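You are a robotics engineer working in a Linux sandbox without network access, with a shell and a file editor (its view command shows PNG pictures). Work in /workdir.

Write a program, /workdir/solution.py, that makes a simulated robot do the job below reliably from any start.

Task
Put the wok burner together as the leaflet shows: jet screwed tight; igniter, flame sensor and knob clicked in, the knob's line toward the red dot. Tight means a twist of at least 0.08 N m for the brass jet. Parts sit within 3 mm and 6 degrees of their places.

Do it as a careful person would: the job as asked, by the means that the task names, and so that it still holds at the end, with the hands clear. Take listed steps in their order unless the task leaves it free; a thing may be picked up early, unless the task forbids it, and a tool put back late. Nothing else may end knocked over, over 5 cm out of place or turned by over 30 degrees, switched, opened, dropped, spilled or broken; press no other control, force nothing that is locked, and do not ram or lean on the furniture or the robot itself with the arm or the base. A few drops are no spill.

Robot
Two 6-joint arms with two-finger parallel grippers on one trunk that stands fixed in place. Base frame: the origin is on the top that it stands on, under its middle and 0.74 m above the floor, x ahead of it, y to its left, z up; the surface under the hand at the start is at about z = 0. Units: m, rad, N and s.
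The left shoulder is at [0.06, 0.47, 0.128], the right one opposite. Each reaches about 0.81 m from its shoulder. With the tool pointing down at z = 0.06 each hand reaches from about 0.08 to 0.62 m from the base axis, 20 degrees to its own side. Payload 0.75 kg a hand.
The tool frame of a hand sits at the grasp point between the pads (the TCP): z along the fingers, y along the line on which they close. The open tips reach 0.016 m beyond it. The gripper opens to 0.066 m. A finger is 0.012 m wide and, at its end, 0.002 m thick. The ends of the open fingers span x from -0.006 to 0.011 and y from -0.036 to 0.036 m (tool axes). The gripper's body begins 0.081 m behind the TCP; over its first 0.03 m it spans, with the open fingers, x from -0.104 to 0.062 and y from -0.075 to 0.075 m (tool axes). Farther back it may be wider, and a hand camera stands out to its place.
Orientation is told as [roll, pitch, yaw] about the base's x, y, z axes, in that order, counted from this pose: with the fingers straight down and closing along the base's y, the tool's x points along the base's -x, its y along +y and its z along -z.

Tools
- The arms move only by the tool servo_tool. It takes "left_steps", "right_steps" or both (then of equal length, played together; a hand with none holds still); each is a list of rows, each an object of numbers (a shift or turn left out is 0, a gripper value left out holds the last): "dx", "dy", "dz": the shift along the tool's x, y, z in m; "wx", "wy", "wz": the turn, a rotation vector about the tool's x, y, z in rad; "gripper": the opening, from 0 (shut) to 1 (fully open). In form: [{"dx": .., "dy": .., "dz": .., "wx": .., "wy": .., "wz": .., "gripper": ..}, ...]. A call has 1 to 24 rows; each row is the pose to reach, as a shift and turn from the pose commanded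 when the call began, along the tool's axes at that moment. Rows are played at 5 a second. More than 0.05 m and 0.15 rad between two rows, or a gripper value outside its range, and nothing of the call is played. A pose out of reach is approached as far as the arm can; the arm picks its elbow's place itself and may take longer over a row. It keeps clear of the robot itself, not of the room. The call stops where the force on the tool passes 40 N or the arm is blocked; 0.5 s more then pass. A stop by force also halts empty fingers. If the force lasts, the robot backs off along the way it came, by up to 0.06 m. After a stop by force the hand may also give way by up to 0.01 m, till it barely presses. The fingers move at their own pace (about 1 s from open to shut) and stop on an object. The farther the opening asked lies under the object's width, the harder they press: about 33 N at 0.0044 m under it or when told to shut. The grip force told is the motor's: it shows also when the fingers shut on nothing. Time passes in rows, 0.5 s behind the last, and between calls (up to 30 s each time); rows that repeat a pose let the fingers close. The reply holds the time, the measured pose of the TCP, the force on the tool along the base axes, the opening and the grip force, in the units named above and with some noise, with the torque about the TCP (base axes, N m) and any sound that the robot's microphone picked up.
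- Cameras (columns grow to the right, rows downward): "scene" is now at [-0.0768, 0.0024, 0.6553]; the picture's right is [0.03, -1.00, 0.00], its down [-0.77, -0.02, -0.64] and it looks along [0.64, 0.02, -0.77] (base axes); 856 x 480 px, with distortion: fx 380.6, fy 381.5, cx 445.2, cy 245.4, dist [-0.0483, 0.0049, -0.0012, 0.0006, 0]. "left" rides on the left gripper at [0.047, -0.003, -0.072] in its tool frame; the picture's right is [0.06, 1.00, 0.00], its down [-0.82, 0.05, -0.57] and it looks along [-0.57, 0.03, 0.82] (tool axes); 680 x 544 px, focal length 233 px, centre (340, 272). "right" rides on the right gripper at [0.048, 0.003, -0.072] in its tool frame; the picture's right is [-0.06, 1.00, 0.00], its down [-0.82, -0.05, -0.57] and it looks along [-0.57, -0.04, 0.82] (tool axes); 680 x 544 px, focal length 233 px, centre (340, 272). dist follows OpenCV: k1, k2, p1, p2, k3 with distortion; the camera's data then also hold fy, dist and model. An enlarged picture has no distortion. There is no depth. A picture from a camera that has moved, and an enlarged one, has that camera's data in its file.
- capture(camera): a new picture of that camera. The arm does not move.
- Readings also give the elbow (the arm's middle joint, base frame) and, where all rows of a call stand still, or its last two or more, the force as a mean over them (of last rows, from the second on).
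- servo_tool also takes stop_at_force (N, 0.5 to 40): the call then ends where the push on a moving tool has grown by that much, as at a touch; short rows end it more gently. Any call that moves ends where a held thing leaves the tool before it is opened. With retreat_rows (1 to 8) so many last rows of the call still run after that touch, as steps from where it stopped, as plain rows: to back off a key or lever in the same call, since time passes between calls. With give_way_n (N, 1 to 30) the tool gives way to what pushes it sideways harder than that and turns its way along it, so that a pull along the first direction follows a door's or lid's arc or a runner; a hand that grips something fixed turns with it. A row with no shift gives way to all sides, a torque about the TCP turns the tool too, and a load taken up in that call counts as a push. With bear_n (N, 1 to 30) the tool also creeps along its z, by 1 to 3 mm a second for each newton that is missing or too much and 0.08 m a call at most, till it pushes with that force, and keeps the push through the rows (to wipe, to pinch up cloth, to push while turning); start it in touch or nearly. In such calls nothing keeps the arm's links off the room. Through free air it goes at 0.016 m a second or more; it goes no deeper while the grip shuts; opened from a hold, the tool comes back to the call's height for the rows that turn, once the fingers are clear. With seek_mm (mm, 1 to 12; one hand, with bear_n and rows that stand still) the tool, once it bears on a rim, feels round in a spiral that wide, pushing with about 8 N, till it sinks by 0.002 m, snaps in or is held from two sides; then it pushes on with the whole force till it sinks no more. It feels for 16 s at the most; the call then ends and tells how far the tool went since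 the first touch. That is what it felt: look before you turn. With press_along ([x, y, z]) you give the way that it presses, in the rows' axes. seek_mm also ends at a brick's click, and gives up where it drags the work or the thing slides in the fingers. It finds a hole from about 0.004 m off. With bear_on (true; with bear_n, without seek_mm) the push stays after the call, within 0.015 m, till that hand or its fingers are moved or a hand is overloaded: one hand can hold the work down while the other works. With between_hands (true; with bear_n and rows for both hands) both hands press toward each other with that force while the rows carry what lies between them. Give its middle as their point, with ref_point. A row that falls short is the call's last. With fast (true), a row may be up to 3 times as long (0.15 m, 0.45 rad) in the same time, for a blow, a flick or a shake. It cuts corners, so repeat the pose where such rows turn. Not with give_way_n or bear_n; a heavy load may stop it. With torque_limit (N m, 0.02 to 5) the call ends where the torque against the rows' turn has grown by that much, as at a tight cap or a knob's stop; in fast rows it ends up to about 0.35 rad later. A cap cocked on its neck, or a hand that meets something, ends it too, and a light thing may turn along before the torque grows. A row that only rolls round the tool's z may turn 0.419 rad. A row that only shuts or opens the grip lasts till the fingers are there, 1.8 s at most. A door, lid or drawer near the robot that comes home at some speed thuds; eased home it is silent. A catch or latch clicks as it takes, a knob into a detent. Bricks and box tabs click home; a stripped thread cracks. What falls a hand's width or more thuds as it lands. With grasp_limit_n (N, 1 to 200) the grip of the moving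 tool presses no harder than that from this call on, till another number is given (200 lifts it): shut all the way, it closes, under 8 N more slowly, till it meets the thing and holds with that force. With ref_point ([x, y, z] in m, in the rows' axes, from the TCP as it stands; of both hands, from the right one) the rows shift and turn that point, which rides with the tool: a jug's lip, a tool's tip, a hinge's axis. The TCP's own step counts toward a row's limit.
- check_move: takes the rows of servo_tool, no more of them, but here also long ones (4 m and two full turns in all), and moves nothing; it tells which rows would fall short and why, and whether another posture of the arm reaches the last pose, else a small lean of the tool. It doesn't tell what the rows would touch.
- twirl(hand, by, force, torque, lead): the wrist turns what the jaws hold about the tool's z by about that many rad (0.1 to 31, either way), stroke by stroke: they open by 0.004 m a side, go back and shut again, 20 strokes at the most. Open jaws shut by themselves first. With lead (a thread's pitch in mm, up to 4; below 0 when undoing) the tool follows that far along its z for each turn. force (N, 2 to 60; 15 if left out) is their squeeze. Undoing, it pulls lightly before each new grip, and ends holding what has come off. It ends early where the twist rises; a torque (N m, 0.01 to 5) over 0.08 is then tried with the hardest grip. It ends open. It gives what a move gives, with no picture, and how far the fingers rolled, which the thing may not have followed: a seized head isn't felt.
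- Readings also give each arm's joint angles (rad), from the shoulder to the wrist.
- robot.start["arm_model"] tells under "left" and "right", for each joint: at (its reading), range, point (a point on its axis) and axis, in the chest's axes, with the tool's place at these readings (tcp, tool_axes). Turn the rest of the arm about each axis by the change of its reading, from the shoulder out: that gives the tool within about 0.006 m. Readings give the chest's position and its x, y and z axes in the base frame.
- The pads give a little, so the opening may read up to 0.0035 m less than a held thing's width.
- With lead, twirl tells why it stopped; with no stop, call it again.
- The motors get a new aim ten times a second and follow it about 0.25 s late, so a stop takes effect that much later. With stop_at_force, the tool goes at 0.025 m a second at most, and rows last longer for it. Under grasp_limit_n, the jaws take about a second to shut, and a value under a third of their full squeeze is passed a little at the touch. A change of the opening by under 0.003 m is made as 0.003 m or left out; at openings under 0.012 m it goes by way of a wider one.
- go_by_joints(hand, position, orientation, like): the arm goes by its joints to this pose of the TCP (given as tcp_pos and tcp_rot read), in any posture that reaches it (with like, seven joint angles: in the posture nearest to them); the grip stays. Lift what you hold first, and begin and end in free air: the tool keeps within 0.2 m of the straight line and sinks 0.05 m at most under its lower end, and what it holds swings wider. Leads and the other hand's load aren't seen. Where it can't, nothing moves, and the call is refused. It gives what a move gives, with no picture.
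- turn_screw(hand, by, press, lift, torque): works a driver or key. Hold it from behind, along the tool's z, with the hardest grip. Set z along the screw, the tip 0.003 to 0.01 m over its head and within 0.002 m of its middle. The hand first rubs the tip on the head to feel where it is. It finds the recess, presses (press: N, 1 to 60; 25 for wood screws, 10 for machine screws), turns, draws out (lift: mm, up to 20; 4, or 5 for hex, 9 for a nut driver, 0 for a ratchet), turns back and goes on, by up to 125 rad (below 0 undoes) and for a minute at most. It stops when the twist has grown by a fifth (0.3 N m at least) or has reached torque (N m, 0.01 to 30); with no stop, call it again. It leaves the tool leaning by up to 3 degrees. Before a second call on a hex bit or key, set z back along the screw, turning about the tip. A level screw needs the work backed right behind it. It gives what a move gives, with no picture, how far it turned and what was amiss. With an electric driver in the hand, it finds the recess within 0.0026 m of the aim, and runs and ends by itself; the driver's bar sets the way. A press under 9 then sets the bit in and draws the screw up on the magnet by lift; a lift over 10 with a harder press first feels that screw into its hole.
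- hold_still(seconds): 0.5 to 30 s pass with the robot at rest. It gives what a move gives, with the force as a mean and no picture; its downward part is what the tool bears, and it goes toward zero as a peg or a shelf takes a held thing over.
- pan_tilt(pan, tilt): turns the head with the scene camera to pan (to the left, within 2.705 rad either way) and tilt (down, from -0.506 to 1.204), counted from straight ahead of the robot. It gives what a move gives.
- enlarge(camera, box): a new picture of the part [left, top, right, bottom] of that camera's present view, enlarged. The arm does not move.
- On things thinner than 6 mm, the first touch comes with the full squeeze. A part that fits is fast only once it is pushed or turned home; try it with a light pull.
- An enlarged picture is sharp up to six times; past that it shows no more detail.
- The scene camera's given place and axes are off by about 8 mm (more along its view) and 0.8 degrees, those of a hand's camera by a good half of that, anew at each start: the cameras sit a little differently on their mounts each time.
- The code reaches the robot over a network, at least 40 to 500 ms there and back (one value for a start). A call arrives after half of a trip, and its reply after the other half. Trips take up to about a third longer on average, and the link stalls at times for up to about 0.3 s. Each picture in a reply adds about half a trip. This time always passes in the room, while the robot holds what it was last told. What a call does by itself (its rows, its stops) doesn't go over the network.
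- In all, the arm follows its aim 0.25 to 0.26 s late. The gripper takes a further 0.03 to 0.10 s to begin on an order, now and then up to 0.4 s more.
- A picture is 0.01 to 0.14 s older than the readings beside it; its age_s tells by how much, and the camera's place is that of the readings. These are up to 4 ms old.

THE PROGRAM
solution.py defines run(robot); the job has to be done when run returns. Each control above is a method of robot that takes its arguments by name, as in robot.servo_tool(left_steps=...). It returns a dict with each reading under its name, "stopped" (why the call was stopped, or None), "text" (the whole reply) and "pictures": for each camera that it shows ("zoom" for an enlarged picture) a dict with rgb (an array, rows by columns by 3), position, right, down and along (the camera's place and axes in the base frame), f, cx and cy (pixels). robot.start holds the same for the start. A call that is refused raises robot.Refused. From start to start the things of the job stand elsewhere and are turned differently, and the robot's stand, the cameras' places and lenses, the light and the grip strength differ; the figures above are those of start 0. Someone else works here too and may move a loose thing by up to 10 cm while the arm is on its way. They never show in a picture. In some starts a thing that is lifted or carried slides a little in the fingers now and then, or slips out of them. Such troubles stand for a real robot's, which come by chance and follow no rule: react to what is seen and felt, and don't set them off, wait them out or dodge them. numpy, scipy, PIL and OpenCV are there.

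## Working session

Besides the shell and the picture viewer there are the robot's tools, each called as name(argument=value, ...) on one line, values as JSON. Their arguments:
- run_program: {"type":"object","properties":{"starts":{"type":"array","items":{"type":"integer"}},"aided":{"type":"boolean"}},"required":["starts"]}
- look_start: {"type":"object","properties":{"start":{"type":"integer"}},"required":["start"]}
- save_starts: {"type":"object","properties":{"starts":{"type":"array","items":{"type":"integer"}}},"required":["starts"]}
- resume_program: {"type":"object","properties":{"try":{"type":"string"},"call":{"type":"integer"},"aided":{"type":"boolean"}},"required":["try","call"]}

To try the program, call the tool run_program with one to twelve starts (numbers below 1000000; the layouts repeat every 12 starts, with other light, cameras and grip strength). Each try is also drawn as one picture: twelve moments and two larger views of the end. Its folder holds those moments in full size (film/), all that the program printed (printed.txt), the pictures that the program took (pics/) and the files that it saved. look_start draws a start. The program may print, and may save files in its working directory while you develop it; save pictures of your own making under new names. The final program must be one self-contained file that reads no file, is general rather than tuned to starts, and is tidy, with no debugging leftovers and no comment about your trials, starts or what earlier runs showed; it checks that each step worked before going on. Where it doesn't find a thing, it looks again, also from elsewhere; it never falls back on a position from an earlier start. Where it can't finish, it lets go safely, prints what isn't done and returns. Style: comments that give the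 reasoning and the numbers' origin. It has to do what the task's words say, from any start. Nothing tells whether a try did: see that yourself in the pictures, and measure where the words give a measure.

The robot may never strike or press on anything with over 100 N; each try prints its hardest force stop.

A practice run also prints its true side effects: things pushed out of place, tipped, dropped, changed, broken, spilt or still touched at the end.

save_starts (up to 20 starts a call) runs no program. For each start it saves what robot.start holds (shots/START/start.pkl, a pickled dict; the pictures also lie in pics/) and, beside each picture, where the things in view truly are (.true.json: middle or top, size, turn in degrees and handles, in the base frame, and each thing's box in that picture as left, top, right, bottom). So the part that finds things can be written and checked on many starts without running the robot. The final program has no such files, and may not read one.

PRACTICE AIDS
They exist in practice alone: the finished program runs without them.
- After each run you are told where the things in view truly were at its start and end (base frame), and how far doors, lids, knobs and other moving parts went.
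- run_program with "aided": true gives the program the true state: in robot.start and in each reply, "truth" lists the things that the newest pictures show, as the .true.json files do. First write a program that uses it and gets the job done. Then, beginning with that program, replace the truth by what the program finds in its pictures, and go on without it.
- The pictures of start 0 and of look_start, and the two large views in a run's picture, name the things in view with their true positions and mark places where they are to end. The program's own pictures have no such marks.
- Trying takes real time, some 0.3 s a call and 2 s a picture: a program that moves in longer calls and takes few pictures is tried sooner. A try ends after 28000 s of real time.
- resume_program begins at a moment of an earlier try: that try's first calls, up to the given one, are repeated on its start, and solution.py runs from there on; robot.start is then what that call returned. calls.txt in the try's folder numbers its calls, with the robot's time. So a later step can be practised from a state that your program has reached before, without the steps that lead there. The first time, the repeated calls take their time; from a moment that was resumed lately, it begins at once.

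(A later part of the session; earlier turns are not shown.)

```bash
cd /workdir && cat src/f_plan.py
```

```text
# ----------------------------------------------------------------------------- planning

ROOMS = {12 * MM: 0, 7 * MM: 0.5, 4 * MM: 1.3}      # how much wider than a part the fingers open: cost
BACK = 45 * MM      # from this far back along its fingers the hand looks, comes and leaves
ABOVE = 15 * MM     # a part is lifted this far clear before it travels
HANDLING = 1.5      # what one more taking or setting down costs, against awkward postures

# G: the hand in the part's frame. gaps: the fingers' opening before and after a carry.
Grip = collections.namedtuple("Grip", "G width cost gaps", defaults=[None])
Leg = collections.namedtuple("Leg", "arm grip start goal")


@functools.lru_cache(None)
def grips(part):
    """All ways to hold a part, with the hand tipped about its closing line in steps."""
    found, body = [], part.at(np.eye(4))
    for rank, (middle, width, ways, bites) in enumerate(part.holds):
        for way, tilt, bite in itertools.product(ways, np.arange(-180, 180, 7.5), bites):
            R = tool_axes(way * DEG, tilt * DEG)
            G = pose((middle + bite * R[:, 2]) * MM, R)
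            if body.distance(carry(G, hand_cloud(round(width))), MM).min() > -1.5 * MM:
                found.append(Grip(G, width * MM, 0.5 * rank + 0.2 * (bites[0] - bite)))
    return found


def alike(part, T):
    """The poses in which the part looks the same as in T."""
    if not part.folds:
        if part.reversible and T[2, 2] < -0.5:
            T = part.about(carry(T, part.middle), T[:3, :3] @ DOWN)
        # Begin with a level closing line, which is the only good one for a lying part.
        T = T @ pose(rotation=turn(Z * bearing(T[2, :3])))
    angles = np.linspace(0, 2 * np.pi, part.folds or 24, False)
    return np.array([T @ pose(rotation=turn(angle * Z)) for angle in angles])


class Planner:
    """Chooses hands, grips, stopovers and ways through the air."""

    def __init__(self, bench, arms, eye):
        self.bench, self.arms, self.eye = bench, arms, eye

    def awkwardness(self, arm, hands, width):
        """A quick cost of many hand poses: infinite out of reach or with a corner in a top."""
        cost = np.full(hands.shape[:-2], np.inf)
        likely = (hands[..., 2, 2] < -0.2) & (abs(hands[..., 2, 1]) < 0.6)
        H = hands[likely]
        if len(H):
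            q = arm.joints_for(H)
            value = (arm.chain.discomfort(q) + np.arccos(-H[:, 2, 2].clip(-1)) ** 2
                     + np.nan_to_num(0.1 * abs(q[:, 3]) + 0.05 * abs(q[:, 5])))
            some = np.flatnonzero(np.isfinite(value))
            solids = finger_pair(FINGER_PAD, round(width / MM)) + PALM
            corners = np.vstack([solid.corners for solid in solids])
            points = corners @ H[some, :3, :3].transpose(0, 2, 1) + H[some, None, :3, 3]
            room = self.bench.tops.distance(points.reshape(-1, 3), MM)
            value[some[(room.reshape(points.shape[:2]) < -0.3 * MM).any(1)]] = np.inf
            cost[likely] = value
        return cost

    def crowding(self, arm, part, T, grip):
        """The cost of how near the open hand comes to other things, at the part, backed off
        and lifted, and the best opening. The wish for room grows from the fingertips back,
        as the hand may be turned a few degrees from where it is thought to be."""
        H, best = T @ grip.G, (np.inf, None)
        poses = [H, H @ pose(-BACK * Z), shifted(H, (self.bench.rim(part, T) + ABOVE) * Z)]
        for room, cost in ROOMS.items():
            if cost >= best[0]:
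                break
            gap = min(grip.width + room, OPEN)
            cloud, tight = hand_cloud(round(gap / MM)), []
            points = np.vstack([carry(hand, cloud) for hand in poses])
            for bodies, least in (([self.bench.tops], 1.5 * MM), (self.bench.obstacles(part), 4 * MM)):
                wish = np.tile(least + np.minimum(-0.12 * cloud[:, 2], 12 * MM), len(poses))
                tight.append(((distances(bodies, points, 18 * MM) + 0.6 * MM) / wish).min())
            if min(tight) > 0.15:
                best = min(best, (cost + 5 * ((1 - np.array(tight)).clip(0) ** 2).sum(), gap))
        if best[1] is None or not arm.reaches(poses):
            return np.inf, None
        hidden = Body(fingers(grip.width) + PALM, H).cut(T[:3, 3], unit([self.eye - T[:3, 3]]))
        return best[0] + 0.7 * np.isfinite(hidden[0]), best[1]

    def stopovers(self, part):
        """Free places to set the part down for a new grip, each with its cost. Near the
        steel top's edge the hand can come in flat, which turning a part over needs."""
        bench = self.bench
        spots = [(x, side * y, z) for side in (1, -1) for x, y, z in (
            (-60, 25, 0), (-122, 45, 0), (-122, 98, 0), (-32, 100, 0), (32, 100, 0),
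            (-110, 200, BOARD), (-20, 215, BOARD), (-245, 40, TABLE), (-245, 130, TABLE))]
        upright = [np.eye(3)] * (0 in part.rests)
        sides, found = lying(part, 31 * DEG) * (np.pi / 2 in part.rests), []
        if part.name == "pan support":      # stands safely only in a slot or rack
            upright, sides = [], sides * int(part.T[2, 2] < 0.5)
            found = [(place, 0.7 * (place.body is bench.stands))
                     for place in bench.free(part, SLOTS, RACKS)]
        for spot, R in itertools.product(spots, upright + sides):
            rise = -((part.skin - part.middle) @ R[2]).min()
            body = bench.stands if spot[2] else bench.fittings
            local = part.about(np.array(spot) * MM + rise * Z, R)
            T = body.T @ local
            if distances(bench.obstacles(part), carry(T, part.skin)).min() > 8 * MM and (
                    bench.level_around(part, carry(T, part.middle))):
                # A part with a mark can be left in several turns; a lying one may roll.
                turns = np.linspace(0, 2 * np.pi / part.folds, 6, False) if (
                    part.folds and R[2, 2] > 0.5) else [0]
                found += [(Place(body, local @ pose(rotation=turn(a * Z))), 0.3 * (1 - R[2, 2]))
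                          for a in turns]
        return found

    def leg(self, part, seat, shunned):
        """The first carry on the cheapest way to the seat. Places and grips make a graph; its
        edges get their slow cost, the crowding, only once a cheapest way runs over them."""
        choices = grips(part)
        G, own = np.array([g.G for g in choices]), np.array([g.cost for g in choices])

        def table(placings, extra):
            hands = placings[:, None] @ G
            return extra + HANDLING + np.hstack(
                [self.awkwardness(arm, hands, choices[0].width) + own / 2 for arm in self.arms])

        def cheapest():
            best = np.inf, None
            for tried in itertools.count():
                least = np.array([t.min(0) for t in tables])
                nodes, ways = np.nonzero(np.isfinite(least))
                graph = sparse.csr_matrix((least[nodes, ways], (nodes, len(tables) + ways)),
                                          (sum(least.shape),) * 2)
                hope, onward = sparse.csgraph.dijkstra(graph, False, 1, True)
                if best[0] <= hope[0] + 0.004 * tried:     # ever less choosy as the search drags on
                    return best
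                node, steps = 0, []
                while node != 1:
                    way, after = onward[node] - len(tables), onward[onward[node]]
                    steps += [(end, tables[end][:, way].argmin(), way) for end in (node, after)]
                    node = after
                for node, k, way in set(steps) - set(gaps):
                    arm, grip = self.arms[way // len(G)], choices[way % len(G)]
                    cost, gaps[node, k, way] = self.crowding(arm, part, places[node][k], grip)
                    tables[node][k, way] += cost
                total = sum(tables[node][k, way] for node, k, way in steps)
                if total < best[0]:
                    best = total, steps

        places = [alike(part, T) for T in (part.T, shifted(seat.T, part.fall * Z))]
        bodies, gaps = [None, seat.body], {}
        tables = [table(placings, 0.0) for placings in places]
        for H in shunned:
            # A grip that has failed makes its neighbours (within about 25 degrees) dearer.
            agreement = ((places[0][:, None] @ G)[..., :3, :3] * H[:3, :3]).sum((2, 3))
            tables[0] += np.tile(1.0 * (agreement > 2.8), 2)
        total, steps = cheapest()
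        if total > tables[0].min() + tables[1].min() + 2 * HANDLING:
            for stopover, extra in self.stopovers(part):
                places.append(alike(part, stopover.T))
                bodies.append(stopover.body)
                tables.append(table(places[-1], extra))
            total, steps = cheapest()
        if steps is None:
            raise Trouble(f"no hand can bring the {part.name} to its place")
        self.debug = total, len(gaps), [(n, self.arms[w // len(G)].name, places[n][k], choices[w % len(G)], tables[n][k, w]) for n, k, w in steps]
        (_, first, way), (node, second, _) = steps[:2]
        goal = Place(bodies[node], inverse(bodies[node].T) @ places[node][second])
        grip = choices[way % len(G)]._replace(gaps=[gaps[step] for step in steps[:2]])
        return Leg(self.arms[way // len(G)], grip, places[0][first], goal)

    def lookout(self, points, part):
        """An arm and a pose of its hand from which its camera sees most of these points,
        with a wide berth to all that is known."""
        best, middle = (np.inf, None, None), points.mean(0)
        bodies, cloud = [self.bench.tops, *self.bench.obstacles()], hand_cloud(round(OPEN / MM))[::3]
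        for arm, yaw, lean, back in itertools.product(
                self.arms, range(-135, 180, 45), (0, 20, 40), (0.07, 0.1, 0.14)):
            H = pose(middle, tool_axes(yaw * DEG, lean * DEG)) @ pose(-back * Z)
            cost = self.awkwardness(arm, H[None], OPEN)[0] + 10 * back + length(
                middle - arm.chain.shoulder)
            if cost < best[0] and distances(bodies, carry(H, cloud)).min() > 20 * MM:
                rays = unit((H @ arm.eye)[:3, 3] - points)
                cost += 8 * np.isfinite(first_cut(self.bench.solids(part), points + MM * Z, rays)).mean()
                best = (cost, arm, H) if cost < best[0] else best
        if best[1] is None:
            raise Trouble(f"no hand can look at {middle.round(3)}")
        return best[1:]

    def route(self, arm, T, gap, least=-0.5):
        """Joint angles on a free way to pose T, no higher than need be, in case the load
        should slip out. least: the share of the wished room that may be lacking, below zero."""
        cloud = hand_cloud(round(gap / MM))[::2]
        if arm.part:
            cloud = np.vstack([cloud, carry(inverse(arm.grip.G), sample(arm.part.skin, 150))])
        bodies = [self.bench.tops, *self.bench.obstacles(arm.part)]
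        berth = ABOVE if arm.part else 2 * ABOVE

        def ease(corners, arriving=True):
            path = [corners[0], *arm.swing(corners, 0.4)]
            points = np.vstack([carry(arm.pose_at(q), cloud) for q in path])
            room = distances(bodies, points, berth).reshape(len(path), -1).min(1)
            way = 0.05 * np.cumsum([0] + [length(b - a) for a, b in zip(path, path[1:])])
            # Near its ends the way can have no more room than they have.
            wish = np.minimum(room[0] + way, room[-1] + way[-1] - way if arriving else berth)
            wish = wish.clip(None, berth)
            return min(((room - wish + 2 * MM) / wish.clip(4 * MM)).min(), 0)

        def raised(H, aside, height):
            return arm.solve(shifted(H, aside + max(height - H[2, 3], 0) * Z), 0.7)

        def way_up(H, aside, height):
            return [raised(H, aside, H[2, 3]), raised(H, aside, height)]

        def best(options, merit):
            """The first option that lacks nothing, or else the one that lacks least."""
            found = -np.inf, options[0]
            for option in options:
                with contextlib.suppress(Trouble):
                    found = max(found, (merit(option), option), key=lambda entry: entry[0])
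                if found[0] == 0:
                    break
            return found

        def corners(rise, pull):
            out, back = (way_up(H, aside, low + rise) for (H, _), aside in zip(ends, asides))
            middle = arm.pose_at((out[1] + back[1]) / 2)
            inward = heading(bearing(arm.chain.shoulder - middle[:3, 3]))
            return [arm.q, *out, raised(middle, pull * inward, low + rise), *back[::-1], ends[1][1]]

        ends = [(arm.pose, arm.q), (T, arm.solve(T))]
        low = min(arm.pose[2, 3], T[2, 3])
        # From under something that overhangs, the hand first moves aside.
        steps = [0 * Z] + [r * MM * heading(k * 45 * DEG) for r in (20, 40, 65) for k in range(8)]
        asides = [best(steps, lambda aside: ease([q, *way_up(H, aside, H[2, 3] + 0.08)], False))[1]
                  for H, q in ends]
        shapes = sorted(itertools.product(np.arange(0, 0.2, 0.02), (0, 0.05, 0.1, 0.17)), key=sum)
        lack, shape = best(shapes, lambda shape: ease(corners(*shape)))
        if lack < least:
            raise Trouble(f"the {arm.name} hand has no free way to {T[:3, 3].round(3)}")
        return arm.swing(corners(*shape))
```

```bash
cd /workdir && cat src/h_work.py src/z_run.py src/_head.txt
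```

```text
# ----------------------------------------------------------------------------- the job

STROKE = 2.6        # the wrist turns this far to both sides of its middle, rad
TIGHT = 0.08        # N m, from the task


class Job:
    def __init__(self, robot):
        self.robot, self.arms = robot, [Arm(robot, name) for name in ("left", "right")]
        self.eyes, self.bench, self.planner = Eyes(robot, self.arms), None, None

    # -- getting about

    @staticmethod
    def parking(arm):
        """High before its own shoulder, an arm is clear of the work and of the head's view,
        and its camera faces the middle of the table."""
        return pose(arm.chain.shoulder + (0.23, -arm.side * 0.07, 0.21),
                    tool_axes(-arm.side * 75 * DEG, 36 * DEG))

    def park(self, arm):
        if not arm.parked:
            # It has to get away, however tight the way. Open fingers free the camera's view.
            arm.follow(self.planner.route(arm, self.parking(arm), arm.gap, -99), OPEN, -3)
            arm.parked = True

    def travel(self, arm, T, gap=None):
        """One arm works at a time, so they cannot meet."""
        for other in self.arms:
            if other is not arm:
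                self.park(other)
        arm.parked = False
        arm.follow(self.planner.route(arm, T, gap or arm.gap), gap)

    def prepare(self):
        for arm in self.arms:
            arm.jump(arm.solve(self.parking(arm)))
            arm.parked = True
        self.look_around()
        self.planner = Planner(self.bench, self.arms, self.eyes.head[:3, 3])
        for arm in self.arms:
            self.calibrate(arm)

    def calibrate(self, arm):
        """Looks at the burner from postures that differ in every joint, the first ones high
        enough for an arm that is some 30 mm from where it reads."""
        found = 0
        for k, (spot, yaw, lean) in enumerate((
                ((-0.03, 0.06, 0.13), -45, 23), ((-0.04, 0.24, 0.13), -75, 54),
                ((-0.2, 0.14, 0.08), -20, 25), ((-0.09, 0.08, 0.07), 20, 0),
                ((-0.09, 0.08, 0.07), -80, 0))):
            H = pose(self.bench.burner[:3, 3] + np.multiply(spot, (1, arm.side, 1)),
                     tool_axes(arm.side * yaw * DEG, lean * DEG))
            self.travel(arm, H)
            arm.step(arm.q + (-1) ** k * 2 * RUN_UP * [1, 1, -1, 1, 1, 1])      # shows the friction
            view = arm.view()
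            if k == 0:
                self.eyes.find_fingers(arm, [view, arm.lens.frame])
                view.T = arm.pose @ arm.eye
            found += self.eyes.find_hand(arm, [view])
        if found < 3:
            raise Trouble(f"the {arm.name} camera does not show the burner")

    def look_around(self):
        """Someone may have moved things since the last look."""
        for arm in self.arms:
            self.park(arm)
        views = self.eyes.overview()
        self.bench = self.eyes.bench
        self.eyes.survey([part for part in self.bench.parts if part.seat is None], views,
                         self.eyes.head_view)

    def peer_at(self, points, part):
        arm, H = self.planner.lookout(points, part)
        self.travel(arm, H, OPEN)
        return arm

    def seek(self, part):
        """Looks with the head, then with the hands behind what hides things from it. A guess
        gets a close look from a safe height before a hand goes near it."""
        table = [(x, side * y, BOARD) for x, y in ((150, 330), (0, 60), (-170, 250), (0, 480))
                 for side in (-1, 1)]
        if part.T is not None and not part.sure:
            part.T = shifted(part.T, -self.bench.drop(part, part.T) * Z)
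        for spot in [None] * 4 + table + [None] * 2:
            try:
                if spot is None:
                    self.look_around()
                else:
                    middle = carry(self.bench.burner, np.array(spot) * MM + 0.08 * Z)
                    arm = self.peer_at(around(middle, MM), part)
                    self.eyes.survey([part], [arm.view()], arm.view)
                if part.T is not None and not part.sure:
                    arm = self.peer_at(carry(part.T, sample(part.skin, 30)), part)
                    self.eyes.inspect(arm, part, 4 * MM)
                    if self.bench.on_burner(part.centre):
                        self.eyes.measure(arm, part, MM, 2 * DEG)
                if part.T is not None:
                    return
            except Trouble as trouble:
                print(f"{trouble}; looking on")
                self.eyes.refute(part)
                self.recover()
        raise Lost(f"the {part.name} is nowhere to be seen")

    # -- handling a part

    def take(self, part, seat, shunned):
        """Picks the part up, and tells where it is to go next."""
        for _ in range(3):
            leg = self.planner.leg(part, seat, shunned)
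            arm, G, part.T = leg.arm, leg.grip.G, leg.start
            shunned.append(part.T @ G)
            self.travel(arm, part.T @ G @ pose(-BACK * Z), leg.grip.gaps[0])
            self.eyes.inspect(arm, part, 3.5 * MM)
            shift, angle = misfit(part, part.T, leg.start)
            if shift < 8 * MM and angle < 8 * DEG:
                break
            shunned.pop()
        else:
            raise Trouble(f"the {part.name} seems to lie differently at each look")
        arm.move(part.T @ G @ pose(-18 * MM * Z))
        before = part.T
        self.eyes.inspect(arm, part, 1.2 * MM)
        shift, angle = misfit(part, part.T, before)
        if shift > 6 * MM or angle > 12 * DEG:
            raise Trouble(f"the {part.name} lies differently from close by")
        H = part.T @ G
        arm.move(H)
        within = np.array([1, 1, 0]) * (0.6 * MM + (arm.gap - leg.grip.width) / 8) + 1.2 * MM * Z
        if length((arm.pose - H)[:3, 3] / within) > 1:
            arm.approach(H, -12 * MM * H[:3, 2], within, 2)
        arm.jaws(0)
        if not -5 * MM < arm.gap - leg.grip.width < 2.5 * MM:
            raise Trouble(f"the fingers shut to {arm.gap / MM:.0f} mm on the {part.name}")
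        # Shutting centres the part between the fingers; the other ways it stays as it lay.
        G = inverse(part.T) @ arm.pose
        G[:3, 3] -= G[:3, 1] * (G[:3, 1] @ (G - leg.grip.G)[:3, 3])
        arm.part, arm.grip = part, leg.grip._replace(G=G)
        return leg

    def bring(self, part, seat, shunned):
        """Carries the part one leg of its way. If it won't go there, it is put back."""
        leg = self.take(part, seat, shunned)
        origin = self.bench.place_of(part)
        leg.arm.feel(shifted(leg.arm.pose, (self.bench.rim(part, part.T) + ABOVE) * Z), 8 * MM)
        for _ in range(3):
            try:
                self.put(part, leg)
                shunned.pop()
                return
            except Trouble as trouble:
                if leg.arm.part is None:
                    raise
                print(f"{trouble}; trying again")
        self.put(part, leg._replace(goal=origin, grip=leg.grip._replace(gaps=leg.grip.gaps[::-1])))

    @staticmethod
    def hand_over(leg, height):
        """The hand's pose that has the part, as it sits in the fingers now, above its goal."""
        arm, goal = leg.arm, leg.goal.T
        if not arm.part.folds:
            R = (goal @ leg.grip.G @ inverse(arm.grip.G))[:3, :3]
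            goal = pose(goal[:3, 3], turn_onto(R[:, 2], goal[:3, 2]) @ R)
        return shifted(goal @ arm.grip.G, height * Z)

    def put(self, part, leg):
        arm = leg.arm
        rim = self.bench.rim(part, leg.goal.T)
        self.travel(arm, self.hand_over(leg, rim + ABOVE))
        self.eyes.measure(arm, part, 1.5 * MM, 3 * DEG)
        hand = carry(self.hand_over(leg, part.fall), hand_cloud(round(arm.gap / MM)))
        if distances([self.bench.tops, *self.bench.obstacles(part)], hand).min() < -3 * MM:
            raise Trouble(f"the {part.name} has shifted too far in the fingers")
        arm.clicked = False
        if rim:
            self.insert(part, leg)
        else:
            arm.move(self.hand_over(leg, 4 * MM))
            arm.feel(self.hand_over(leg, -0.5 * MM))
        self.let_go(arm, leg.grip.gaps[1])
        part.fast = arm.clicked and part.fastening == "click"
        self.eyes.measure(arm, part, MM, 2 * DEG)

    @staticmethod
    def is_in(part, seat, slack):
        """Whether the part is in its seat, or at most slack above it. The bounds are two
        thirds of the task's 3 mm and 6 degrees; the rest is for the cameras' error."""
        proud = np.clip((part.T - seat.T)[2, 3], 0, slack)
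        shift, angle = misfit(part, part.T, shifted(seat.T, proud * Z))
        return shift < 2 * MM and angle < 4 * DEG

    def check(self, arm, part, seat):
        self.eyes.measure(arm, part, MM, 2 * DEG)
        if not self.is_in(part, seat, 0):
            raise Trouble(f"the {part.name} does not sit right")

    def insert(self, part, leg):
        """Lines the part up just over its seat and lowers it. The lead-ins forgive about
        1 mm; after a miss, the aim goes round the seen place in steps of that size."""
        arm = leg.arm
        for attempt in range(5):
            aside = heading(2.4 * attempt) * max(attempt - 1, 0) ** 0.5 * 0.8 * MM
            for _ in range(3):
                arm.approach(shifted(self.hand_over(leg, part.depth + 3 * MM), aside), 5 * MM * Z,
                             (0.5 * MM, 0.5 * MM, 2 * MM))
                self.eyes.measure(arm, part, 0.7 * MM, 1.5 * DEG)
                if length((part.T - leg.goal.T)[:2, 3] - aside[:2]) < 0.8 * MM and (
                        misfit(part, part.T, leg.goal.T)[1] < 2 * DEG):
                    break
            arm.feel(shifted(self.hand_over(leg, -3 * MM), aside), 3 * MM)
            proud = (arm.pose @ inverse(arm.grip.G) - leg.goal.T)[2, 3]
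            if proud < max(part.slack, 1.5 * MM):
                return
            arm.feel(self.hand_over(leg, part.depth + 7 * MM), 4 * MM)
            self.eyes.measure(arm, part, MM, 3 * DEG)
        raise Trouble(f"the {part.name} does not go in")

    def let_go(self, arm, gap):
        arm.part_with()
        arm.jaws(gap)
        self.back_off(arm, -BACK * arm.pose[:3, 2])

    @staticmethod
    def back_off(arm, way):
        for share in (1, 0.6, 0.3):
            goal = shifted(arm.pose, share * way)
            if arm.reaches([goal]):
                arm.move(goal)
                return

    # -- fastening

    def stand_over(self, part, seat, height, gap):
        """Brings the nearer arm over a part, the fingertips at that height over the seat and
        the fingers as nearly straight down as its reach allows. Gives the arm, and the pose
        with the tips at the seat."""
        def hand(lean):
            return pose(seat.T[:3, 3], tool_axes(bearing(seat.T[:3, 3] - arm.chain.shoulder), lean))

        arm = min(self.arms, key=lambda arm: length(seat.T[:3, 3] - arm.chain.shoulder))
        lean = next((lean for lean in np.arange(30) * DEG
                     if arm.reaches([shifted(hand(lean), (height + 8 * MM) * Z)])), 0)
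        self.travel(arm, shifted(hand(lean), height * Z), gap)
        self.eyes.measure(arm, part, MM, 2 * DEG)
        return arm, hand(lean)

    def screw(self, part, seat):
        """Turns the jet in with the wrist alone. A full grip slips on it at 0.12 to 0.25 N m,
        which is over the twist that is asked for and spares the thread."""
        arm, H = self.stand_over(part, seat, 28 * MM, 30 * MM)
        H = H @ pose(-carry(inverse(arm.pose), arm.roll_axis()))
        arm.approach(shifted(H, 6 * MM * Z), 5 * MM * Z, (0.6 * MM, 0.6 * MM, MM))
        start = arm.rolled(arm.q, -STROKE)
        for _ in range(10):
            arm.step(start)
            arm.jaws(0, 30)
            # The reading scatters by 0.03 N m. A stop soon after a fresh grip is no chance.
            tight = arm.roll(STROKE, TIGHT + 0.03) and abs(arm.q - start)[5] < 1.2
            arm.jaws(30 * MM)
            if tight:
                break
        arm.step(arm.rolled(start, 0))
        self.back_off(arm, 30 * MM * Z)
        self.check(arm, part, seat)
        if not tight or (part.T - seat.T)[2, 3] > 0.8 * MM:
            raise Trouble(f"the {part.name} is not tight")

    def press(self, part, seat):
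        """Presses with the fingertips, as the part would slide in a grip. They stand on the
        knob's top, or on a pin's shoulder to both sides of its electrode."""
        top = part.coat[:, 2].max()
        arm, H = self.stand_over(part, seat, top + 25 * MM, 5.5 * MM)
        arm.approach(shifted(H, (top + 16 * MM) * Z), 5 * MM * Z, (0.6 * MM, 0.6 * MM, 2 * MM))
        arm.clicked, hard = False, False
        arm.feel(shifted(H, (top + MM) * Z))
        try:
            for force in range(6, 40, 4):
                if not arm.clicked:
                    arm.push(-force * Z)
        except Stopped:
            hard = force > 20       # at the robot's limit of 40 N, friction included
        arm.push(0 * Z)
        self.back_off(arm, 30 * MM * Z)
        self.check(arm, part, seat)
        # Without a click it has to be down already: a loose pin stands 1.2 mm proud.
        if not (arm.clicked or (hard and (part.T - seat.T)[2, 3] < 0.6 * MM)):
            raise Trouble(f"the {part.name} does not click")

    def recover(self):
        """Frees the hands. What is still held is lowered onto whatever lies under it."""
        for arm in self.arms:
            if arm.part:
                drop = self.bench.drop(arm.part, arm.pose @ inverse(arm.grip.G))
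                with contextlib.suppress(Trouble):
                    arm.feel(shifted(arm.pose, -drop * Z), 5 * MM)
            with contextlib.suppress(Trouble):
                if arm.part:
                    self.let_go(arm, arm.grip.gaps[1])
                elif not arm.parked:
                    arm.jaws(arm.gap + 5 * MM)
                    self.back_off(arm, -20 * MM * arm.pose[:3, 2])

    def install(self, part):
        seat, shunned = self.bench.free(part, part.seats)[0], []
        for attempt in range(12):
            try:
                if attempt == 0 or not part.sure:
                    self.seek(part)
                if not self.is_in(part, seat, part.slack):
                    self.bring(part, seat, shunned)
                    continue
                if part.fastening and not part.fast:
                    {"thread": self.screw, "click": self.press}[part.fastening](part, seat)
                part.seat, part.fast = seat, True
                return
            except Trouble as trouble:
                print(f"{trouble}; trying again")
                self.recover()
                part.sure = part.sure and self.is_in(part, seat, part.slack)
        raise Lost(f"the {part.name} could not be fitted")

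    def work(self):
        self.prepare()
        for part in self.bench.parts:
            self.install(part)
        self.retire()

    def retire(self):
        """Leaves the hands empty and clear of the work."""
        if self.planner:
            self.recover()
            for arm in self.arms:
                with contextlib.suppress(Trouble):
                    self.park(arm)


def run(robot):
    job = Job(robot)
    try:
        job.work()
        print("The wok burner is put together.")
    except (Trouble, Lost) as reason:
        job.retire()
        parts = job.bench.parts if job.bench else kit()
        print(f"Stopped: {reason}. Not done: "
              + ", ".join(part.name for part in parts if part.seat is None))
"""Puts the wok burner together as its leaflet shows.

The arms' readings are off by several mm and degrees, while the parts fit to about half a mm.
So all is done by sight. Models of the burner, the parts and the fingers are fitted to the edges
in the pictures; that finds the parts, corrects the arms' models and checks each step. A planner
picks the hand, the grip and, where one grip won't do, a place to set the part down in between.
"""
```

```bash
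cd /workdir && cat src/g_see.py
```

```text
# ----------------------------------------------------------------------------- looking

def matched(part, T, model):
    """Of the poses in which the part looks the same as in T, the one nearest to the model."""
    if part.folds:
        return max(alike(part, T), key=lambda other: (other * model)[:3, :3].sum())
    axis = -T[:3, 2] if part.reversible and T[:3, 2] @ model[:3, 2] < 0 else T[:3, 2]
    return part.about(carry(T, part.middle), turn_onto(model[:3, 2], axis) @ model[:3, :3])


def misfit(part, T, goal):
    """How far a part's middle is from where it would be at the goal, and by what angle."""
    twist = twist_of(matched(part, T, goal) @ inverse(goal), carry(goal, part.middle))
    return length(twist[:3]), length(twist[3:])


class Eyes:
    """All that is done with the three cameras."""

    def __init__(self, robot, arms):
        self.robot, self.arms, self.lens = robot, arms, Lens(robot, "scene")
        self.head, self.bench = None, None
        self.refuted = collections.defaultdict(list)    # where a close look found no such part

    def head_view(self, points):
        return View(self.lens.shoot(self.head, points), self.head)

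    def limbs(self):
        return [limb for arm in self.arms for limb in arm.limbs()]

    def overview(self):
        """Six enlarged pictures that cover the arms' reach. The burner as first seen in them,
        set level, defines the frame, and so tells the head's pose in it."""
        if self.bench is None:
            self.robot.pan_tilt(pan=0.0, tilt=0.95)
            self.head = camera_pose(self.lens.shoot(None))
        views = [self.head_view(list(itertools.product(xs, ys, (0, 0.04))))
                 for xs in ((0.08, 0.34), (0.3, 0.68))
                 for ys in ((-0.6, -0.16), (-0.2, 0.24), (0.2, 0.64))]
        if self.bench is None:
            seen = self.find_burner(views)
            self.bench = Bench(levelled(seen, seen[2, 3]), [arm.foot for arm in self.arms])
            self.head = self.bench.burner @ inverse(seen) @ self.head
            for view in views:
                view.T = self.head
        elif not self.track_burner(views):
            self.bench.move_burner(self.find_burner(views))
            self.track_burner(views)
        return views

    def find_burner(self, views):
        """Fits the burner's fittings around each round red patch, in any turn."""
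        dots = []
        for view in views:
            red = likeness(tones(view.level(0)), *COLOURS["red"])
            blobs = cv2.GaussianBlur(red, (0, 0), 3) - 2 * cv2.GaussianBlur(red, (0, 0), 12)
            v, u = np.nonzero((blobs == ndimage.maximum_filter(blobs, 25)) & (blobs > 0.02))
            for merit, ray in zip(blobs[v, u], view.rays(np.c_[u, v])):
                # The robot stands on the table, so the steel top is about that much above zero.
                dots.append((merit, view.eye + ray * (-TABLE * MM - view.eye[2]) / ray[2]))
        dots = [dot for _, dot in sorted(dots, key=lambda entry: -entry[0])[:4]]
        for yaw, dot in itertools.product(sorted(range(-180, 180, 12), key=abs), dots):
            T = pose(dot, turn(yaw * DEG * Z)) @ place(-DOT_X, 0, 0)
            unsure = spread((3 * MM, 3 * MM, 15 * MM), 0, axes=turn_onto(Z, unit(dot - views[0].eye)))
            near = [view for view in views if view.shows(around(T[:3, 3], 0.07)).any()]
            fit = Fit(near, [Body(FITTINGS, T)], [], dot, unsure + spread(0, DEG, 5 * DEG), 3 * MM)
            T = fit.M @ T
            fit = Fit(near, [Body(FITTINGS, T)], [], dot, spread(12 * MM, DEG), MM, search=False)
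            if fit.support > SURE:
                return fit.M @ T
        raise Trouble("the burner is not to be seen")

    def survey(self, parts, views, closer):
        """Checks that these parts lie where they did, and seeks those that don't. Clear
        sightings are settled first, big parts before small ones, so that a faint one cannot
        take another part's place. Without a clear one, the last known place is the best guess."""
        bench, hiders = self.bench, self.limbs()
        before = {part: part.T for part in sorted(parts, key=lambda part: -part.radius)
                  if part.T is None or not self.lies_at(views, part, part.T, hiders)}
        for part in before:
            part.T = None
        for part in before:
            if part.name == "pan support":
                part.T = next((place.T for place in bench.free(part, SLOTS, RACKS[::-1])
                               if self.lies_at(views, part, place.T, hiders, unseen=False)), None)
            part.sure = part.T is not None
        chart = Chart(views, bench.tops) if before else None
        for least in (CLEAR, 0):
            for part in before:
                if part.T is None:
                    seen = next((seen for seen in bench.search(chart, part, hiders, closer)
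                                 if seen.merit > CLEAR or not self.is_refuted(part, seen.T)), None)
                    if seen and seen.merit > least:
                        part.T, part.sure = seen.T, seen.merit > CLEAR
            for part, T in before.items():
                part.T = T if part.T is None else part.T

    def refute(self, part):
        if part.T is not None:
            self.refuted[part].append(part.centre)
        part.T, part.sure = None, False

    def is_refuted(self, part, T):
        return any(length(carry(T, part.middle) - spot) < 15 * MM for spot in self.refuted[part])

    def lies_at(self, views, part, T, hiders, unseen=True):
        """Whether the views show the part in that pose; unseen where they can't tell."""
        centre, blockers = carry(T, part.middle), self.bench.solids(part) + hiders
        views = [view for view in views if view.shows(centre)]
        fit = Fit(views, [part.at(T)], blockers, centre, spread(3 * MM, 3 * DEG))
        if fit.count < 25:
            return unseen
        return credible(fit.support, paint_match(views, part.at(fit.M @ T), blockers))

    def find_fingers(self, arm, views):
        """The camera sits some mm off its given place; the open fingers in its pictures
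        tell where."""
        views = [copy.copy(view) for view in views]
        for grain, search in ((2.5 * MM, True), (0.7 * MM, False)):
            for view in views:
                view.T = arm.eye
            ends, roots = (Body(finger_pair(sections, OPEN / MM), np.eye(4), MM)
                           for sections in (FINGER_END, FINGER_ROOT))
            fit = Fit(views, [ends], [roots], arm.eye[:3, 3], spread(5 * MM, 0.5 * DEG), grain, search)
            if fit.support < SURE:
                raise Trouble(f"the {arm.name} camera does not show its fingers")
            arm.eye = inverse(fit.M) @ arm.eye

    def fit_landmarks(self, views, pivot, doubt, others=()):
        """Fits the burner's fittings together with the parts that are seated on it."""
        bench = self.bench
        marks = [bench.fittings, *others] + [part for part in bench.parts if part.seat is not None]
        blockers = self.limbs() + [thing for thing in bench.things() if thing not in marks]
        grain = float(np.clip(length(doubt[:3]) / 2, MM, 4 * MM))
        return Fit(views, marks, blockers, pivot, doubt, grain)

    def track_burner(self, views):
        """Follows the burner, which creeps by a mm or two under the work; tells if it could."""
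        burner = self.bench.burner
        fit = self.fit_landmarks(views, burner[:3, 3],
                                 spread((1.5 * MM, 1.5 * MM, 0.01 * MM), 0.002 * DEG, 0.5 * DEG))
        seen = fit.support > 0.45 and fit.count > 60
        if seen:
            self.bench.move_burner(fit.M @ burner)
        return seen

    def find_hand(self, arm, views, others=()):
        """Corrects the arm's model by the landmarks as its camera sees them."""
        here = arm.pose
        fit = self.fit_landmarks(views, here[:3, 3], arm.doubt(), others)
        if fit.support < 0.4 or fit.count < 60:
            return False
        arm.seen_at(inverse(fit.M) @ here, fit.cover)
        for view in views:
            view.T = arm.pose @ arm.eye
        return True

    def inspect(self, arm, part, shift):
        """A close look at a lying part, which is thought to be within about shift of part.T."""
        bench = self.bench
        view = arm.view(around(part.centre, part.radius + 3 * shift + 4 * MM))
        blockers = bench.solids(part) + [arm.fingers()]
        tilt, starts = max(shift / part.radius, 2 * DEG), [part.T]
        if not part.reversible:
            starts.append(part.about(part.centre, part.T[:3, :3] @ DOWN))
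        seen = max((Sighting([view], part, T, blockers, shift, tilt) for T in starts),
                   key=lambda sighting: sighting.rank)
        if seen.support < SURE:
            other = bench.recognise(view, part, part.centre, blockers)
            seen = other if other and other.rank > seen.rank + 0.03 else seen
        if not credible(seen.support, seen.paint):
            self.refute(part)
            raise Trouble(f"the {part.name} is not where it was seen")
        # Where it seems to hover or be sunk, either the arm is lower or higher than thought,
        # or the distance is off, which rests on a size known to about 0.1 mm.
        held = inverse(arm.pose) @ matched(part, seen.T, part.T)
        T = None if bench.holder(part, seen.T) else bench.grounded(part, seen.T, view.eye)
        if T is not None and abs(T[2, 3] - seen.T[2, 3]) < 12 * MM:
            vague = 0.1 * MM * length(part.centre - view.eye) / part.skin[:, 0].max() + 0.3 * MM
            arm.seen_at(shifted(arm.pose, (T - seen.T)[2, 3] * Z),
                        np.diag([1, 1, vague / 3, 1, 1, 1]) ** 2)
            T = bench.grounded(part, arm.pose @ held, (arm.pose @ arm.eye)[:3, 3])
        part.T, part.sure = arm.pose @ held, True
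        if T is not None and length((T - part.T)[:3, 3]) < 6 * MM:
            part.T = T

    def aligned(self, view, point, doubt, others):
        """Corrects one view's pose by the landmarks in it; tells if it could."""
        fit = self.fit_landmarks([view], point, doubt, others)
        view.T = inverse(fit.M) @ view.T
        return fit.support > 0.45 and fit.count > 100

    def side_views(self, point, others):
        """The burner around a point, from the parked hands, which look at it from the sides."""
        views = [arm.view(around(0.7 * point + 0.3 * self.bench.burner[:3, 3], 0.1))
                 for arm in self.arms if arm.parked]
        return [view for view in views
                if self.aligned(view, point, spread(6 * MM, 0.7 * DEG), others)]

    def views_of(self, arm, part):
        """Views of a part at the hand from all three cameras, brought into agreement by the
        landmarks. Beside the burner there may be none; then the hand's own view has to do."""
        wide, close = arm.view(), arm.view(around(part.centre, part.radius + 15 * MM))
        head = self.head_view(around(part.centre, part.radius + 25 * MM))
        others = [] if self.bench.on_burner(part.centre) else [self.bench.stands]
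        if others:
            if not (self.find_hand(arm, [wide, close], others)
                    and self.aligned(head, part.centre, spread(1.5 * MM, 0.1 * DEG), others)):
                return [close]
        elif not any([self.track_burner([head]), self.find_hand(arm, [wide, close])]):
            self.overview()
            raise Trouble("the burner is not where it was seen")
        return [close, head, *self.side_views(part.centre, others)]

    def measure(self, arm, part, shift, tilt):
        """Finds a held or placed part; each view gives the distance that the others lack."""
        held = arm.part is part
        if held:
            part.T = arm.pose @ inverse(arm.grip.G)
        views = self.views_of(arm, part)
        if held:
            part.T = arm.pose @ inverse(arm.grip.G)
        blockers = self.bench.solids(part) + self.limbs()
        seen = Sighting(views, part, part.T, blockers, shift, tilt)
        if seen.support < SURE:
            wider = Sighting(views, part, part.T, blockers, 3 * shift, 3 * tilt)
            seen = wider if wider.support > seen.support + 0.05 else seen
        part.sure = seen.support > FAINT
        if not part.sure:
            raise Trouble(f"the {part.name} is not to be seen at the {arm.name} hand")
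        part.T = seen.T
        if held:
            arm.grip = arm.grip._replace(G=inverse(part.T) @ arm.pose)
```

```bash
cd /workdir && cat src/e_find.py
```

```text
# ----------------------------------------------------------------------------- finding parts

# Brightness, red over green and green over blue (logarithms): the middle and the spread of
# each paint, wide enough for daylight, lamplight and shade.
COLOURS = {"brass": ((4.55, 0.22, 0.6), (0.45, 0.2, 0.2)),
           "copper": ((4.85, 0.42, 0.4), (0.45, 0.17, 0.25)),
           "white": ((5.35, 0, 0), (0.28, 0.12, 0.12)),
           "grey": ((4.75, 0.08, 0.08), (0.35, 0.12, 0.12)),
           "black": ((4.2, -0.05, -0.08), (0.5, 0.13, 0.16)),
           "green": ((4.95, -0.37, -0.05), (0.45, 0.2, 0.17)),
           "red": ((4.7, 1, -0.05), (0.5, 0.3, 0.3))}
# Shares of a part's edges that show: wood grain and clutter give under 0.4, the wrong part
# up to 0.6.
CLEAR, SURE, FAINT = 0.62, 0.55, 0.3
PAINT = 0.3                 # what the right colour counts beside them
UPRIGHT = 0.03              # decides between upright and upside down where both fit alike


def tones(logs):
    return logs @ np.array([[1 / 3, 1, 0], [1 / 3, -1, 1], [1 / 3, 0, -1]], np.float32)


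def likeness(values, middle, width):
    return np.exp(-0.5 * (((values - middle) / width) ** 2).sum(-1))


def paint_match(views, part, blockers):
    """How much of the part's visible surface has the part's colour."""
    found = [0.0]
    for view in views:
        rays = unit(carry(part.T, part.middle + 0.9 * (sample(part.coat, 300) - part.middle)) - view.eye)
        depth = part.cut(view.eye, rays)
        free = depth < first_cut(blockers, view.eye, rays)
        points = view.eye + rays[free] * depth[free, None]
        u, v = view.project(points[view.shows(points)])[0].round().astype(int).T
        found += list(likeness(tones(view.level(0)[v, u]), *COLOURS[part.colour]))
    return float(np.mean(found))


def credible(support, paint):
    """Clear edges are enough, since glossy paint mirrors its surroundings; faint ones
    need the right colour too."""
    return support + min(paint, SURE - FAINT) > SURE + 0.05


class Chart:
    """Views from one place, laid flat as a map of the table, for the search by colour."""

    CELL = 2 * MM

    def __init__(self, views, tops):
        self.views, self.eye = views, views[0].eye
        x, y = np.mgrid[0.02:0.74:self.CELL, -0.7:0.74:self.CELL]
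        self.points = np.dstack([x, y, tops.T[2, 3] + (BOARD + 8) * MM + 0 * x]).astype(np.float32)
        self.tones, seen = np.zeros_like(self.points), np.zeros(x.shape, bool)
        for view in views:
            u, v = (view.project(self.points)[0] / 2).astype(np.float32).transpose(2, 0, 1)
            shown = view.shows(self.points)
            self.tones[shown] = tones(cv2.remap(view.level(1), u, v, cv2.INTER_LINEAR)[shown])
            seen |= shown
        rays = unit(self.points - self.eye).reshape(-1, 3)
        heights = self.eye[2] + rays[:, 2] * tops.cut(self.eye, rays) - tops.T[2, 3]
        heights = (heights.reshape(x.shape) / MM).round()
        # A spot is odd where it differs from the surface that belongs there: the steel, the
        # base's sides, the board, the table, or the dark plates under the arms.
        plates = (x < 0.165) & (abs(abs(y) - 0.46) < 0.105)
        surfaces = [(heights == 0, 5), ((heights < 0) & (heights > BOARD), 5), (heights == BOARD, 5),
                    ((heights == TABLE) & ~plates, 13), (plates & (y > 0), 13), (plates & (y < 0), 13)]
        self.odd = (seen & (heights >= TABLE)).astype(np.float32)
        for area, doubt in surfaces:
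            if (area & seen).any():
                near = ndimage.maximum_filter(area, doubt)
                self.odd[near] *= 1 - self.plainness(area & seen)[near]

    def plainness(self, area):
        """How like its surface each spot is. Shade is followed by a mean over some 30 mm
        that leaves out what stands out."""
        ground = np.median(self.tones[area], axis=0)
        for _ in range(3):
            weights = area * (likeness(self.tones, ground, (0.2, 0.04, 0.07)) + 1e-3)
            sums = np.dstack([self.tones * weights[..., None], weights]).astype(np.float32)
            sums = cv2.blur(cv2.blur(sums, (31, 31)), (31, 31))
            ground = sums[..., :3] / (sums[..., 3:] + 1e-9)
        return likeness(self.tones, ground, (0.25, 0.05, 0.08))

    def spots(self, colour, inner, outer, blockers, count):
        """Rays to the likeliest patches of that colour with the shape of that ring or disc."""
        patches = self.odd * likeness(self.tones, *COLOURS[colour])
        known = patches > 0.05
        known[known] = np.isfinite(first_cut(blockers, self.eye, unit(self.points[known] - self.eye)))
        patches[ndimage.binary_dilation(known)] = 0
        half = int(outer / self.CELL) + 9
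        x, y = self.CELL * np.mgrid[-half:half + 1, -half:half + 1]
        radii, sectors = np.hypot(x, y), (np.arctan2(y, x) % np.pi * 6 / np.pi).astype(int)
        on, *around = (cv2.filter2D(patches, -1, area / area.sum()) for area in (
            (radii >= inner) & (radii <= outer),
            *((radii > outer + 8 * MM) & (sectors == k) for k in range(6))))
        # A stripe, such as the board's edge, goes on to both sides; a part does not.
        merit = cv2.GaussianBlur(on - 0.9 * np.max(around, axis=0), (0, 0), 1.5)
        peaks = np.nonzero((merit == ndimage.maximum_filter(merit, 9)) & (merit > 0.02))
        best = np.argsort(-merit[peaks])[:count]
        return list(zip(merit[peaks][best], unit(self.points[peaks][best] - self.eye)))


def leaning(tilts, step):
    """Rotations that tip a part by each tilt in all directions, about a step apart."""
    return [turn(way * Z) @ turn(tilt * Y) for tilt in tilts
            for way in np.linspace(0, 2 * np.pi, int(2 * np.pi * np.sin(tilt) / step) + 1, False)]


def lying(part, step):
    """Rotations that lay a part on its side, which for a pan support is either of its faces."""
    spins = (90, -90) if part.name == "pan support" else [0]
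    return [R @ turn(spin * DEG * Z) for R in leaning([np.pi / 2], step) for spin in spins]


def attitudes(part):
    """How a part may lie: at rest, or leaning on something as high as the board."""
    if part.name == "pan support":
        return [lean @ R for lean in leaning([0, 14 * DEG], 15 * DEG) for R in lying(part, 8 * DEG)] + [
            turn(way * DEG * Z) for way in range(0, 360, 8)]
    step = min(4 * MM / part.radius, 15 * DEG)
    leans = np.arange(0, min(17 * MM / part.radius, 46 * DEG), step)
    tilts = np.unique((part.rests[:, None] + np.r_[leans, -leans]).clip(0, np.pi))
    return leaning(tilts, step)


def spin_marks(views, part, T, blockers):
    """Turns a part about its axis to where its spokes or its line show clearly better."""
    def merit(angle):
        marks = part.marks.at(T @ pose(rotation=turn(angle * Z)))
        traces = [Trace(view, [marks], [part.outline.at(T), *blockers], T[:3, 3]) for view in views]
        return sum(len(trace.points) * (trace.scores(np.zeros((1, 6)), MM)[0] - 0.1 - 0.1 * bool(angle))
                   for trace in traces if len(trace.points))
    return T @ pose(rotation=turn(Z * max(np.arange(0, 360 / part.folds, 4) * DEG, key=merit)))


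class Sighting:
    """A part fitted to some views, starting from pose T that is off by about shift and tilt."""

    def __init__(self, views, part, T, blockers, shift, tilt):
        unsure = spread(shift, tilt, tilt if part.folds and not part.marks else 1e-4, T[:3, :3])
        grain = float(np.clip(max(shift, tilt * part.radius) / 2, 0.7 * MM, 2 * MM))
        model = part.outline if part.marks else part
        fit = Fit(views, [model.at(T)], blockers, carry(T, part.middle), unsure, grain)
        if part.marks:
            T = spin_marks(views, part, fit.M @ T, blockers)
            fit = Fit(views, [part.at(T)], blockers, carry(T, part.middle),
                      spread(shift, tilt, 5 * DEG, T[:3, :3]), MM, search=False)
        self.T, self.support = fit.M @ T, fit.support
        self.paint = paint_match(views, part.at(self.T), blockers)
        # Few edges agree by chance more easily than many.
        self.merit = fit.support * fit.count / (fit.count + 6) + UPRIGHT * self.T[2, 2]
        self.rank = self.merit + PAINT * self.paint


def guesses(view, part, centre, blockers):
    """Rough poses of the part near a point, one for each attitude, the likeliest first."""
    reach = np.clip(part.radius, 15 * MM, 22 * MM)     # a half hidden patch lies off the middle
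    steps = np.arange(-reach, reach, 1.2 * MM)
    across = turn_onto(Z, unit(centre - view.eye))[:, :2]
    shifts = np.array(list(itertools.product(steps, steps))) @ across.T
    shifts = shifts[np.linalg.norm(shifts, axis=1) < reach]
    moves = view.project(centre + shifts)[0] - view.project(centre)[0]
    near = centre + (part.skin - part.middle) * 1.2
    hiding = [body for body in blockers if isinstance(body, Part)
              and np.isfinite(body.cut(near, unit(view.eye - near))).any()]
    paint, tried = likeness(tones(view.level(1)), *COLOURS[part.colour]).astype(np.float32), []
    for R in attitudes(part):
        T = part.about(centre, R)
        trace = Trace(view, [part.outline.at(T)], hiding, centre)
        if len(trace.points):
            pixels = np.float32(view.project(carry(T, sample(part.coat, 20)))[0][:, None] + moves)
            scores = (trace.scores(np.c_[shifts, 0 * shifts], 1.5 * MM, 80) + UPRIGHT * R[2, 2]
                      + PAINT * cv2.remap(paint, pixels / 2, None, cv2.INTER_NEAREST).mean(0)
                      - 0.2 * (shifts ** 2).sum(1) / reach ** 2)
            lean = abs(part.rests - angle_between(R[:, 2], Z)).min()
            tried.append((scores.max() - 0.15 * lean, shifted(T, shifts[scores.argmax()])))
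    return [T for _, T in sorted(tried, key=lambda entry: -entry[0])]


class Place(collections.namedtuple("Place", "body local")):
    """A pose that goes along with a body."""

    @property
    def T(self):
        return self.body.T @ self.local


class Bench:
    """What is known of the burner, of the furniture around it and of the parts."""

    def __init__(self, burner, feet):
        self.parts = kit()
        self.fittings, self.tops = Body(FITTINGS, burner), Body([BASE, *TOPS], burner)
        self.stands, self.bounds = Body(STANDS, burner), Body(BOUNDS, burner)
        self.feet, self.mast = feet, Body([MAST], pose())

    @property
    def burner(self):
        return self.fittings.T

    def move_burner(self, T):
        """The burner stands loose on the board, and takes along what is on it."""
        M = levelled(T, self.burner[2, 3]) @ inverse(self.burner)
        for body in [self.fittings] + [part for part in self.things()[2:] if self.on_burner(part.centre)]:
            body.T = M @ body.T
        base = Block(carry(inverse(self.tops.T) @ self.burner, BASE.corners) / MM)
        self.tops = Body([base, *TOPS], self.tops.T)

    def on_burner(self, point):
        return BASE.distance(carry(inverse(self.burner), [point]) * [1, 1, 0] - MM * Z)[0] < 0

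    def things(self, but=None):
        """All that stands on the tops."""
        return [self.fittings, self.stands] + [
            part for part in self.parts if part is not but and part.T is not None]

    def solids(self, but=None):
        return [self.tops, *self.things(but)]

    def obstacles(self, but=None):
        return [*self.things(but), self.bounds, *self.feet, self.mast]

    def free(self, part, seats, racks=()):
        """Those of some seats on the burner and racks on the board that no other part is in."""
        taken = [other.T[:3, 3] for other in self.things(part)[2:] if other.name == part.name]
        places = [Place(self.stands, T) for T in racks] + [Place(self.fittings, T) for T in seats]
        return [place for place in places
                if all(length(place.T[:3, 3] - foot) > 20 * MM for foot in taken)]

    def grounded(self, part, T, eye):
        """Slides a part along the line of sight till it rests on something, as one picture
        tells its direction far better than its distance. None if it could not lie so."""
        bearers = [self.tops, self.fittings, self.stands] + [
            other for other in self.parts if other.seat is not None]
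        skin = carry(T, sample(part.skin, 300))
        shifts = np.arange(-24, 24, 0.8)[:, None] * MM * unit(carry(T, part.middle) - eye)
        room = distances(bearers, (skin + shifts[:, None]).reshape(-1, 3), 4 * MM)
        room = room.reshape(len(shifts), -1)
        # Of two touches the farther one counts: a part may lie tucked behind an edge.
        best = (abs(room.min(1)) - 0.08 * MM * np.arange(len(shifts))).argmin()
        feet = skin[room[best] < 3 * MM] - skin.mean(0)
        ways = np.array([heading(k * 30 * DEG) for k in range(12)])
        if abs(room[best].min()) < 1.5 * MM and (feet @ ways.T).max(0).min() > -4 * MM:
            return shifted(T, shifts[best])
        return None

    def heights(self, points, but=None):
        """How high whatever stands under these points reaches."""
        above = np.atleast_2d(points) * [1, 1, 0] + 0.3 * Z
        return 0.3 - first_cut(self.solids(but), above, 0 * above - Z)

    def drop(self, part, T):
        """How far a part in that pose can sink before it lies on something."""
        skin = carry(T, part.skin)
        return float(np.clip((skin[:, 2] - self.heights(skin, part)).min(), 0, 0.2))

    def holder(self, part, T):
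        """The seat or rack in which a part in that pose stands, if any."""
        return next((place for place in self.free(part, part.seats, RACKS)
                     if length((place.T - T)[:2, 3]) < 12 * MM and abs(T[2, 2]) > 0.8), None)

    def rim(self, part, T):
        """How far a part in that pose has to rise to be free."""
        return part.depth if self.holder(part, T) else 0.0

    def place_of(self, part):
        """Where the part is. A holder tells that better than a picture does."""
        holder = self.holder(part, part.T)
        ground = self.fittings if self.on_burner(part.centre) else self.stands
        T = matched(part, holder.T, part.T) if holder else part.T
        return Place(ground, inverse(ground.T) @ T)

    def level_around(self, part, centre):
        around = [centre + share * part.radius * heading(k * 22.5 * DEG)
                  for k in range(16) for share in (0.5, 1.1)]
        return np.ptp(self.heights(around, part).clip(-1)) < 2 * MM

    def settled(self, part, T, eye):
        """Like grounded; and with nothing to lean on, the part lies at rest."""
        centre, tilt = carry(T, part.middle), angle_between(T[:3, 2], Z)
        if part.name != "pan support" and self.level_around(part, centre):
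            rest = min(part.rests, key=lambda rest: abs(rest - tilt))
            axis = np.sin(rest) * heading(bearing(T[:3, 2])) + np.cos(rest) * Z
            T = part.about(centre, turn_onto(T[:3, 2], axis) @ T[:3, :3])
        return self.grounded(part, T, eye)

    def recognise(self, view, part, centre, blockers):
        """The best sighting of the part near a point, in a pose in which it could lie."""
        sightings, axes = [], []
        for T in guesses(view, part, centre, blockers)[:30]:
            T = self.settled(part, T, view.eye) if len(sightings) < 4 else None
            if T is not None and all(angle_between(T[:3, 2], a) > 2 * MM / part.radius for a in axes):
                seen = Sighting([view], part, T, blockers, 2 * MM, 3 * MM / part.radius)
                axes += [T[:3, 2], seen.T[:3, 2]]
                seen.T = self.settled(part, seen.T, view.eye)
                if seen.T is not None:
                    sightings.append(seen)
        return max(sightings, key=lambda seen: seen.rank, default=None)

    def search(self, chart, part, hiders, closer):
        """Sightings of the part at the chart's patches of its colour, the likeliest first.
        closer gives an enlarged view of some points."""
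        blockers, found = self.solids(part) + hiders, []
        radii = np.linalg.norm(part.skin[:, :2] - part.middle[:2], axis=1)
        spots = chart.spots(part.colour, radii.min() - 4 * MM, max(radii.max(), 8 * MM),
                            [*self.things(part), self.bounds, *self.feet, *hiders], 6)
        for patch, ray in spots:
            ground = self.tops.cut(chart.eye, ray[None])[0]
            if np.isinf(ground) or (found and patch < 0.6 * spots[0][0]):
                continue
            centre = chart.eye + ray * (ground + 9 * MM / ray[2])
            view = closer(around(centre, part.radius + 25 * MM))
            seen = self.recognise(view, part, centre, blockers)
            if seen and seen.merit + PAINT * patch > FAINT and seen.paint > 0.1 and distances(
                    self.things(part), carry(seen.T, part.skin), MM).min() > -3 * MM:
                found.append((seen.rank + 2 * PAINT * patch, seen))
        return [seen for _, seen in sorted(found, key=lambda entry: -entry[0])]
```

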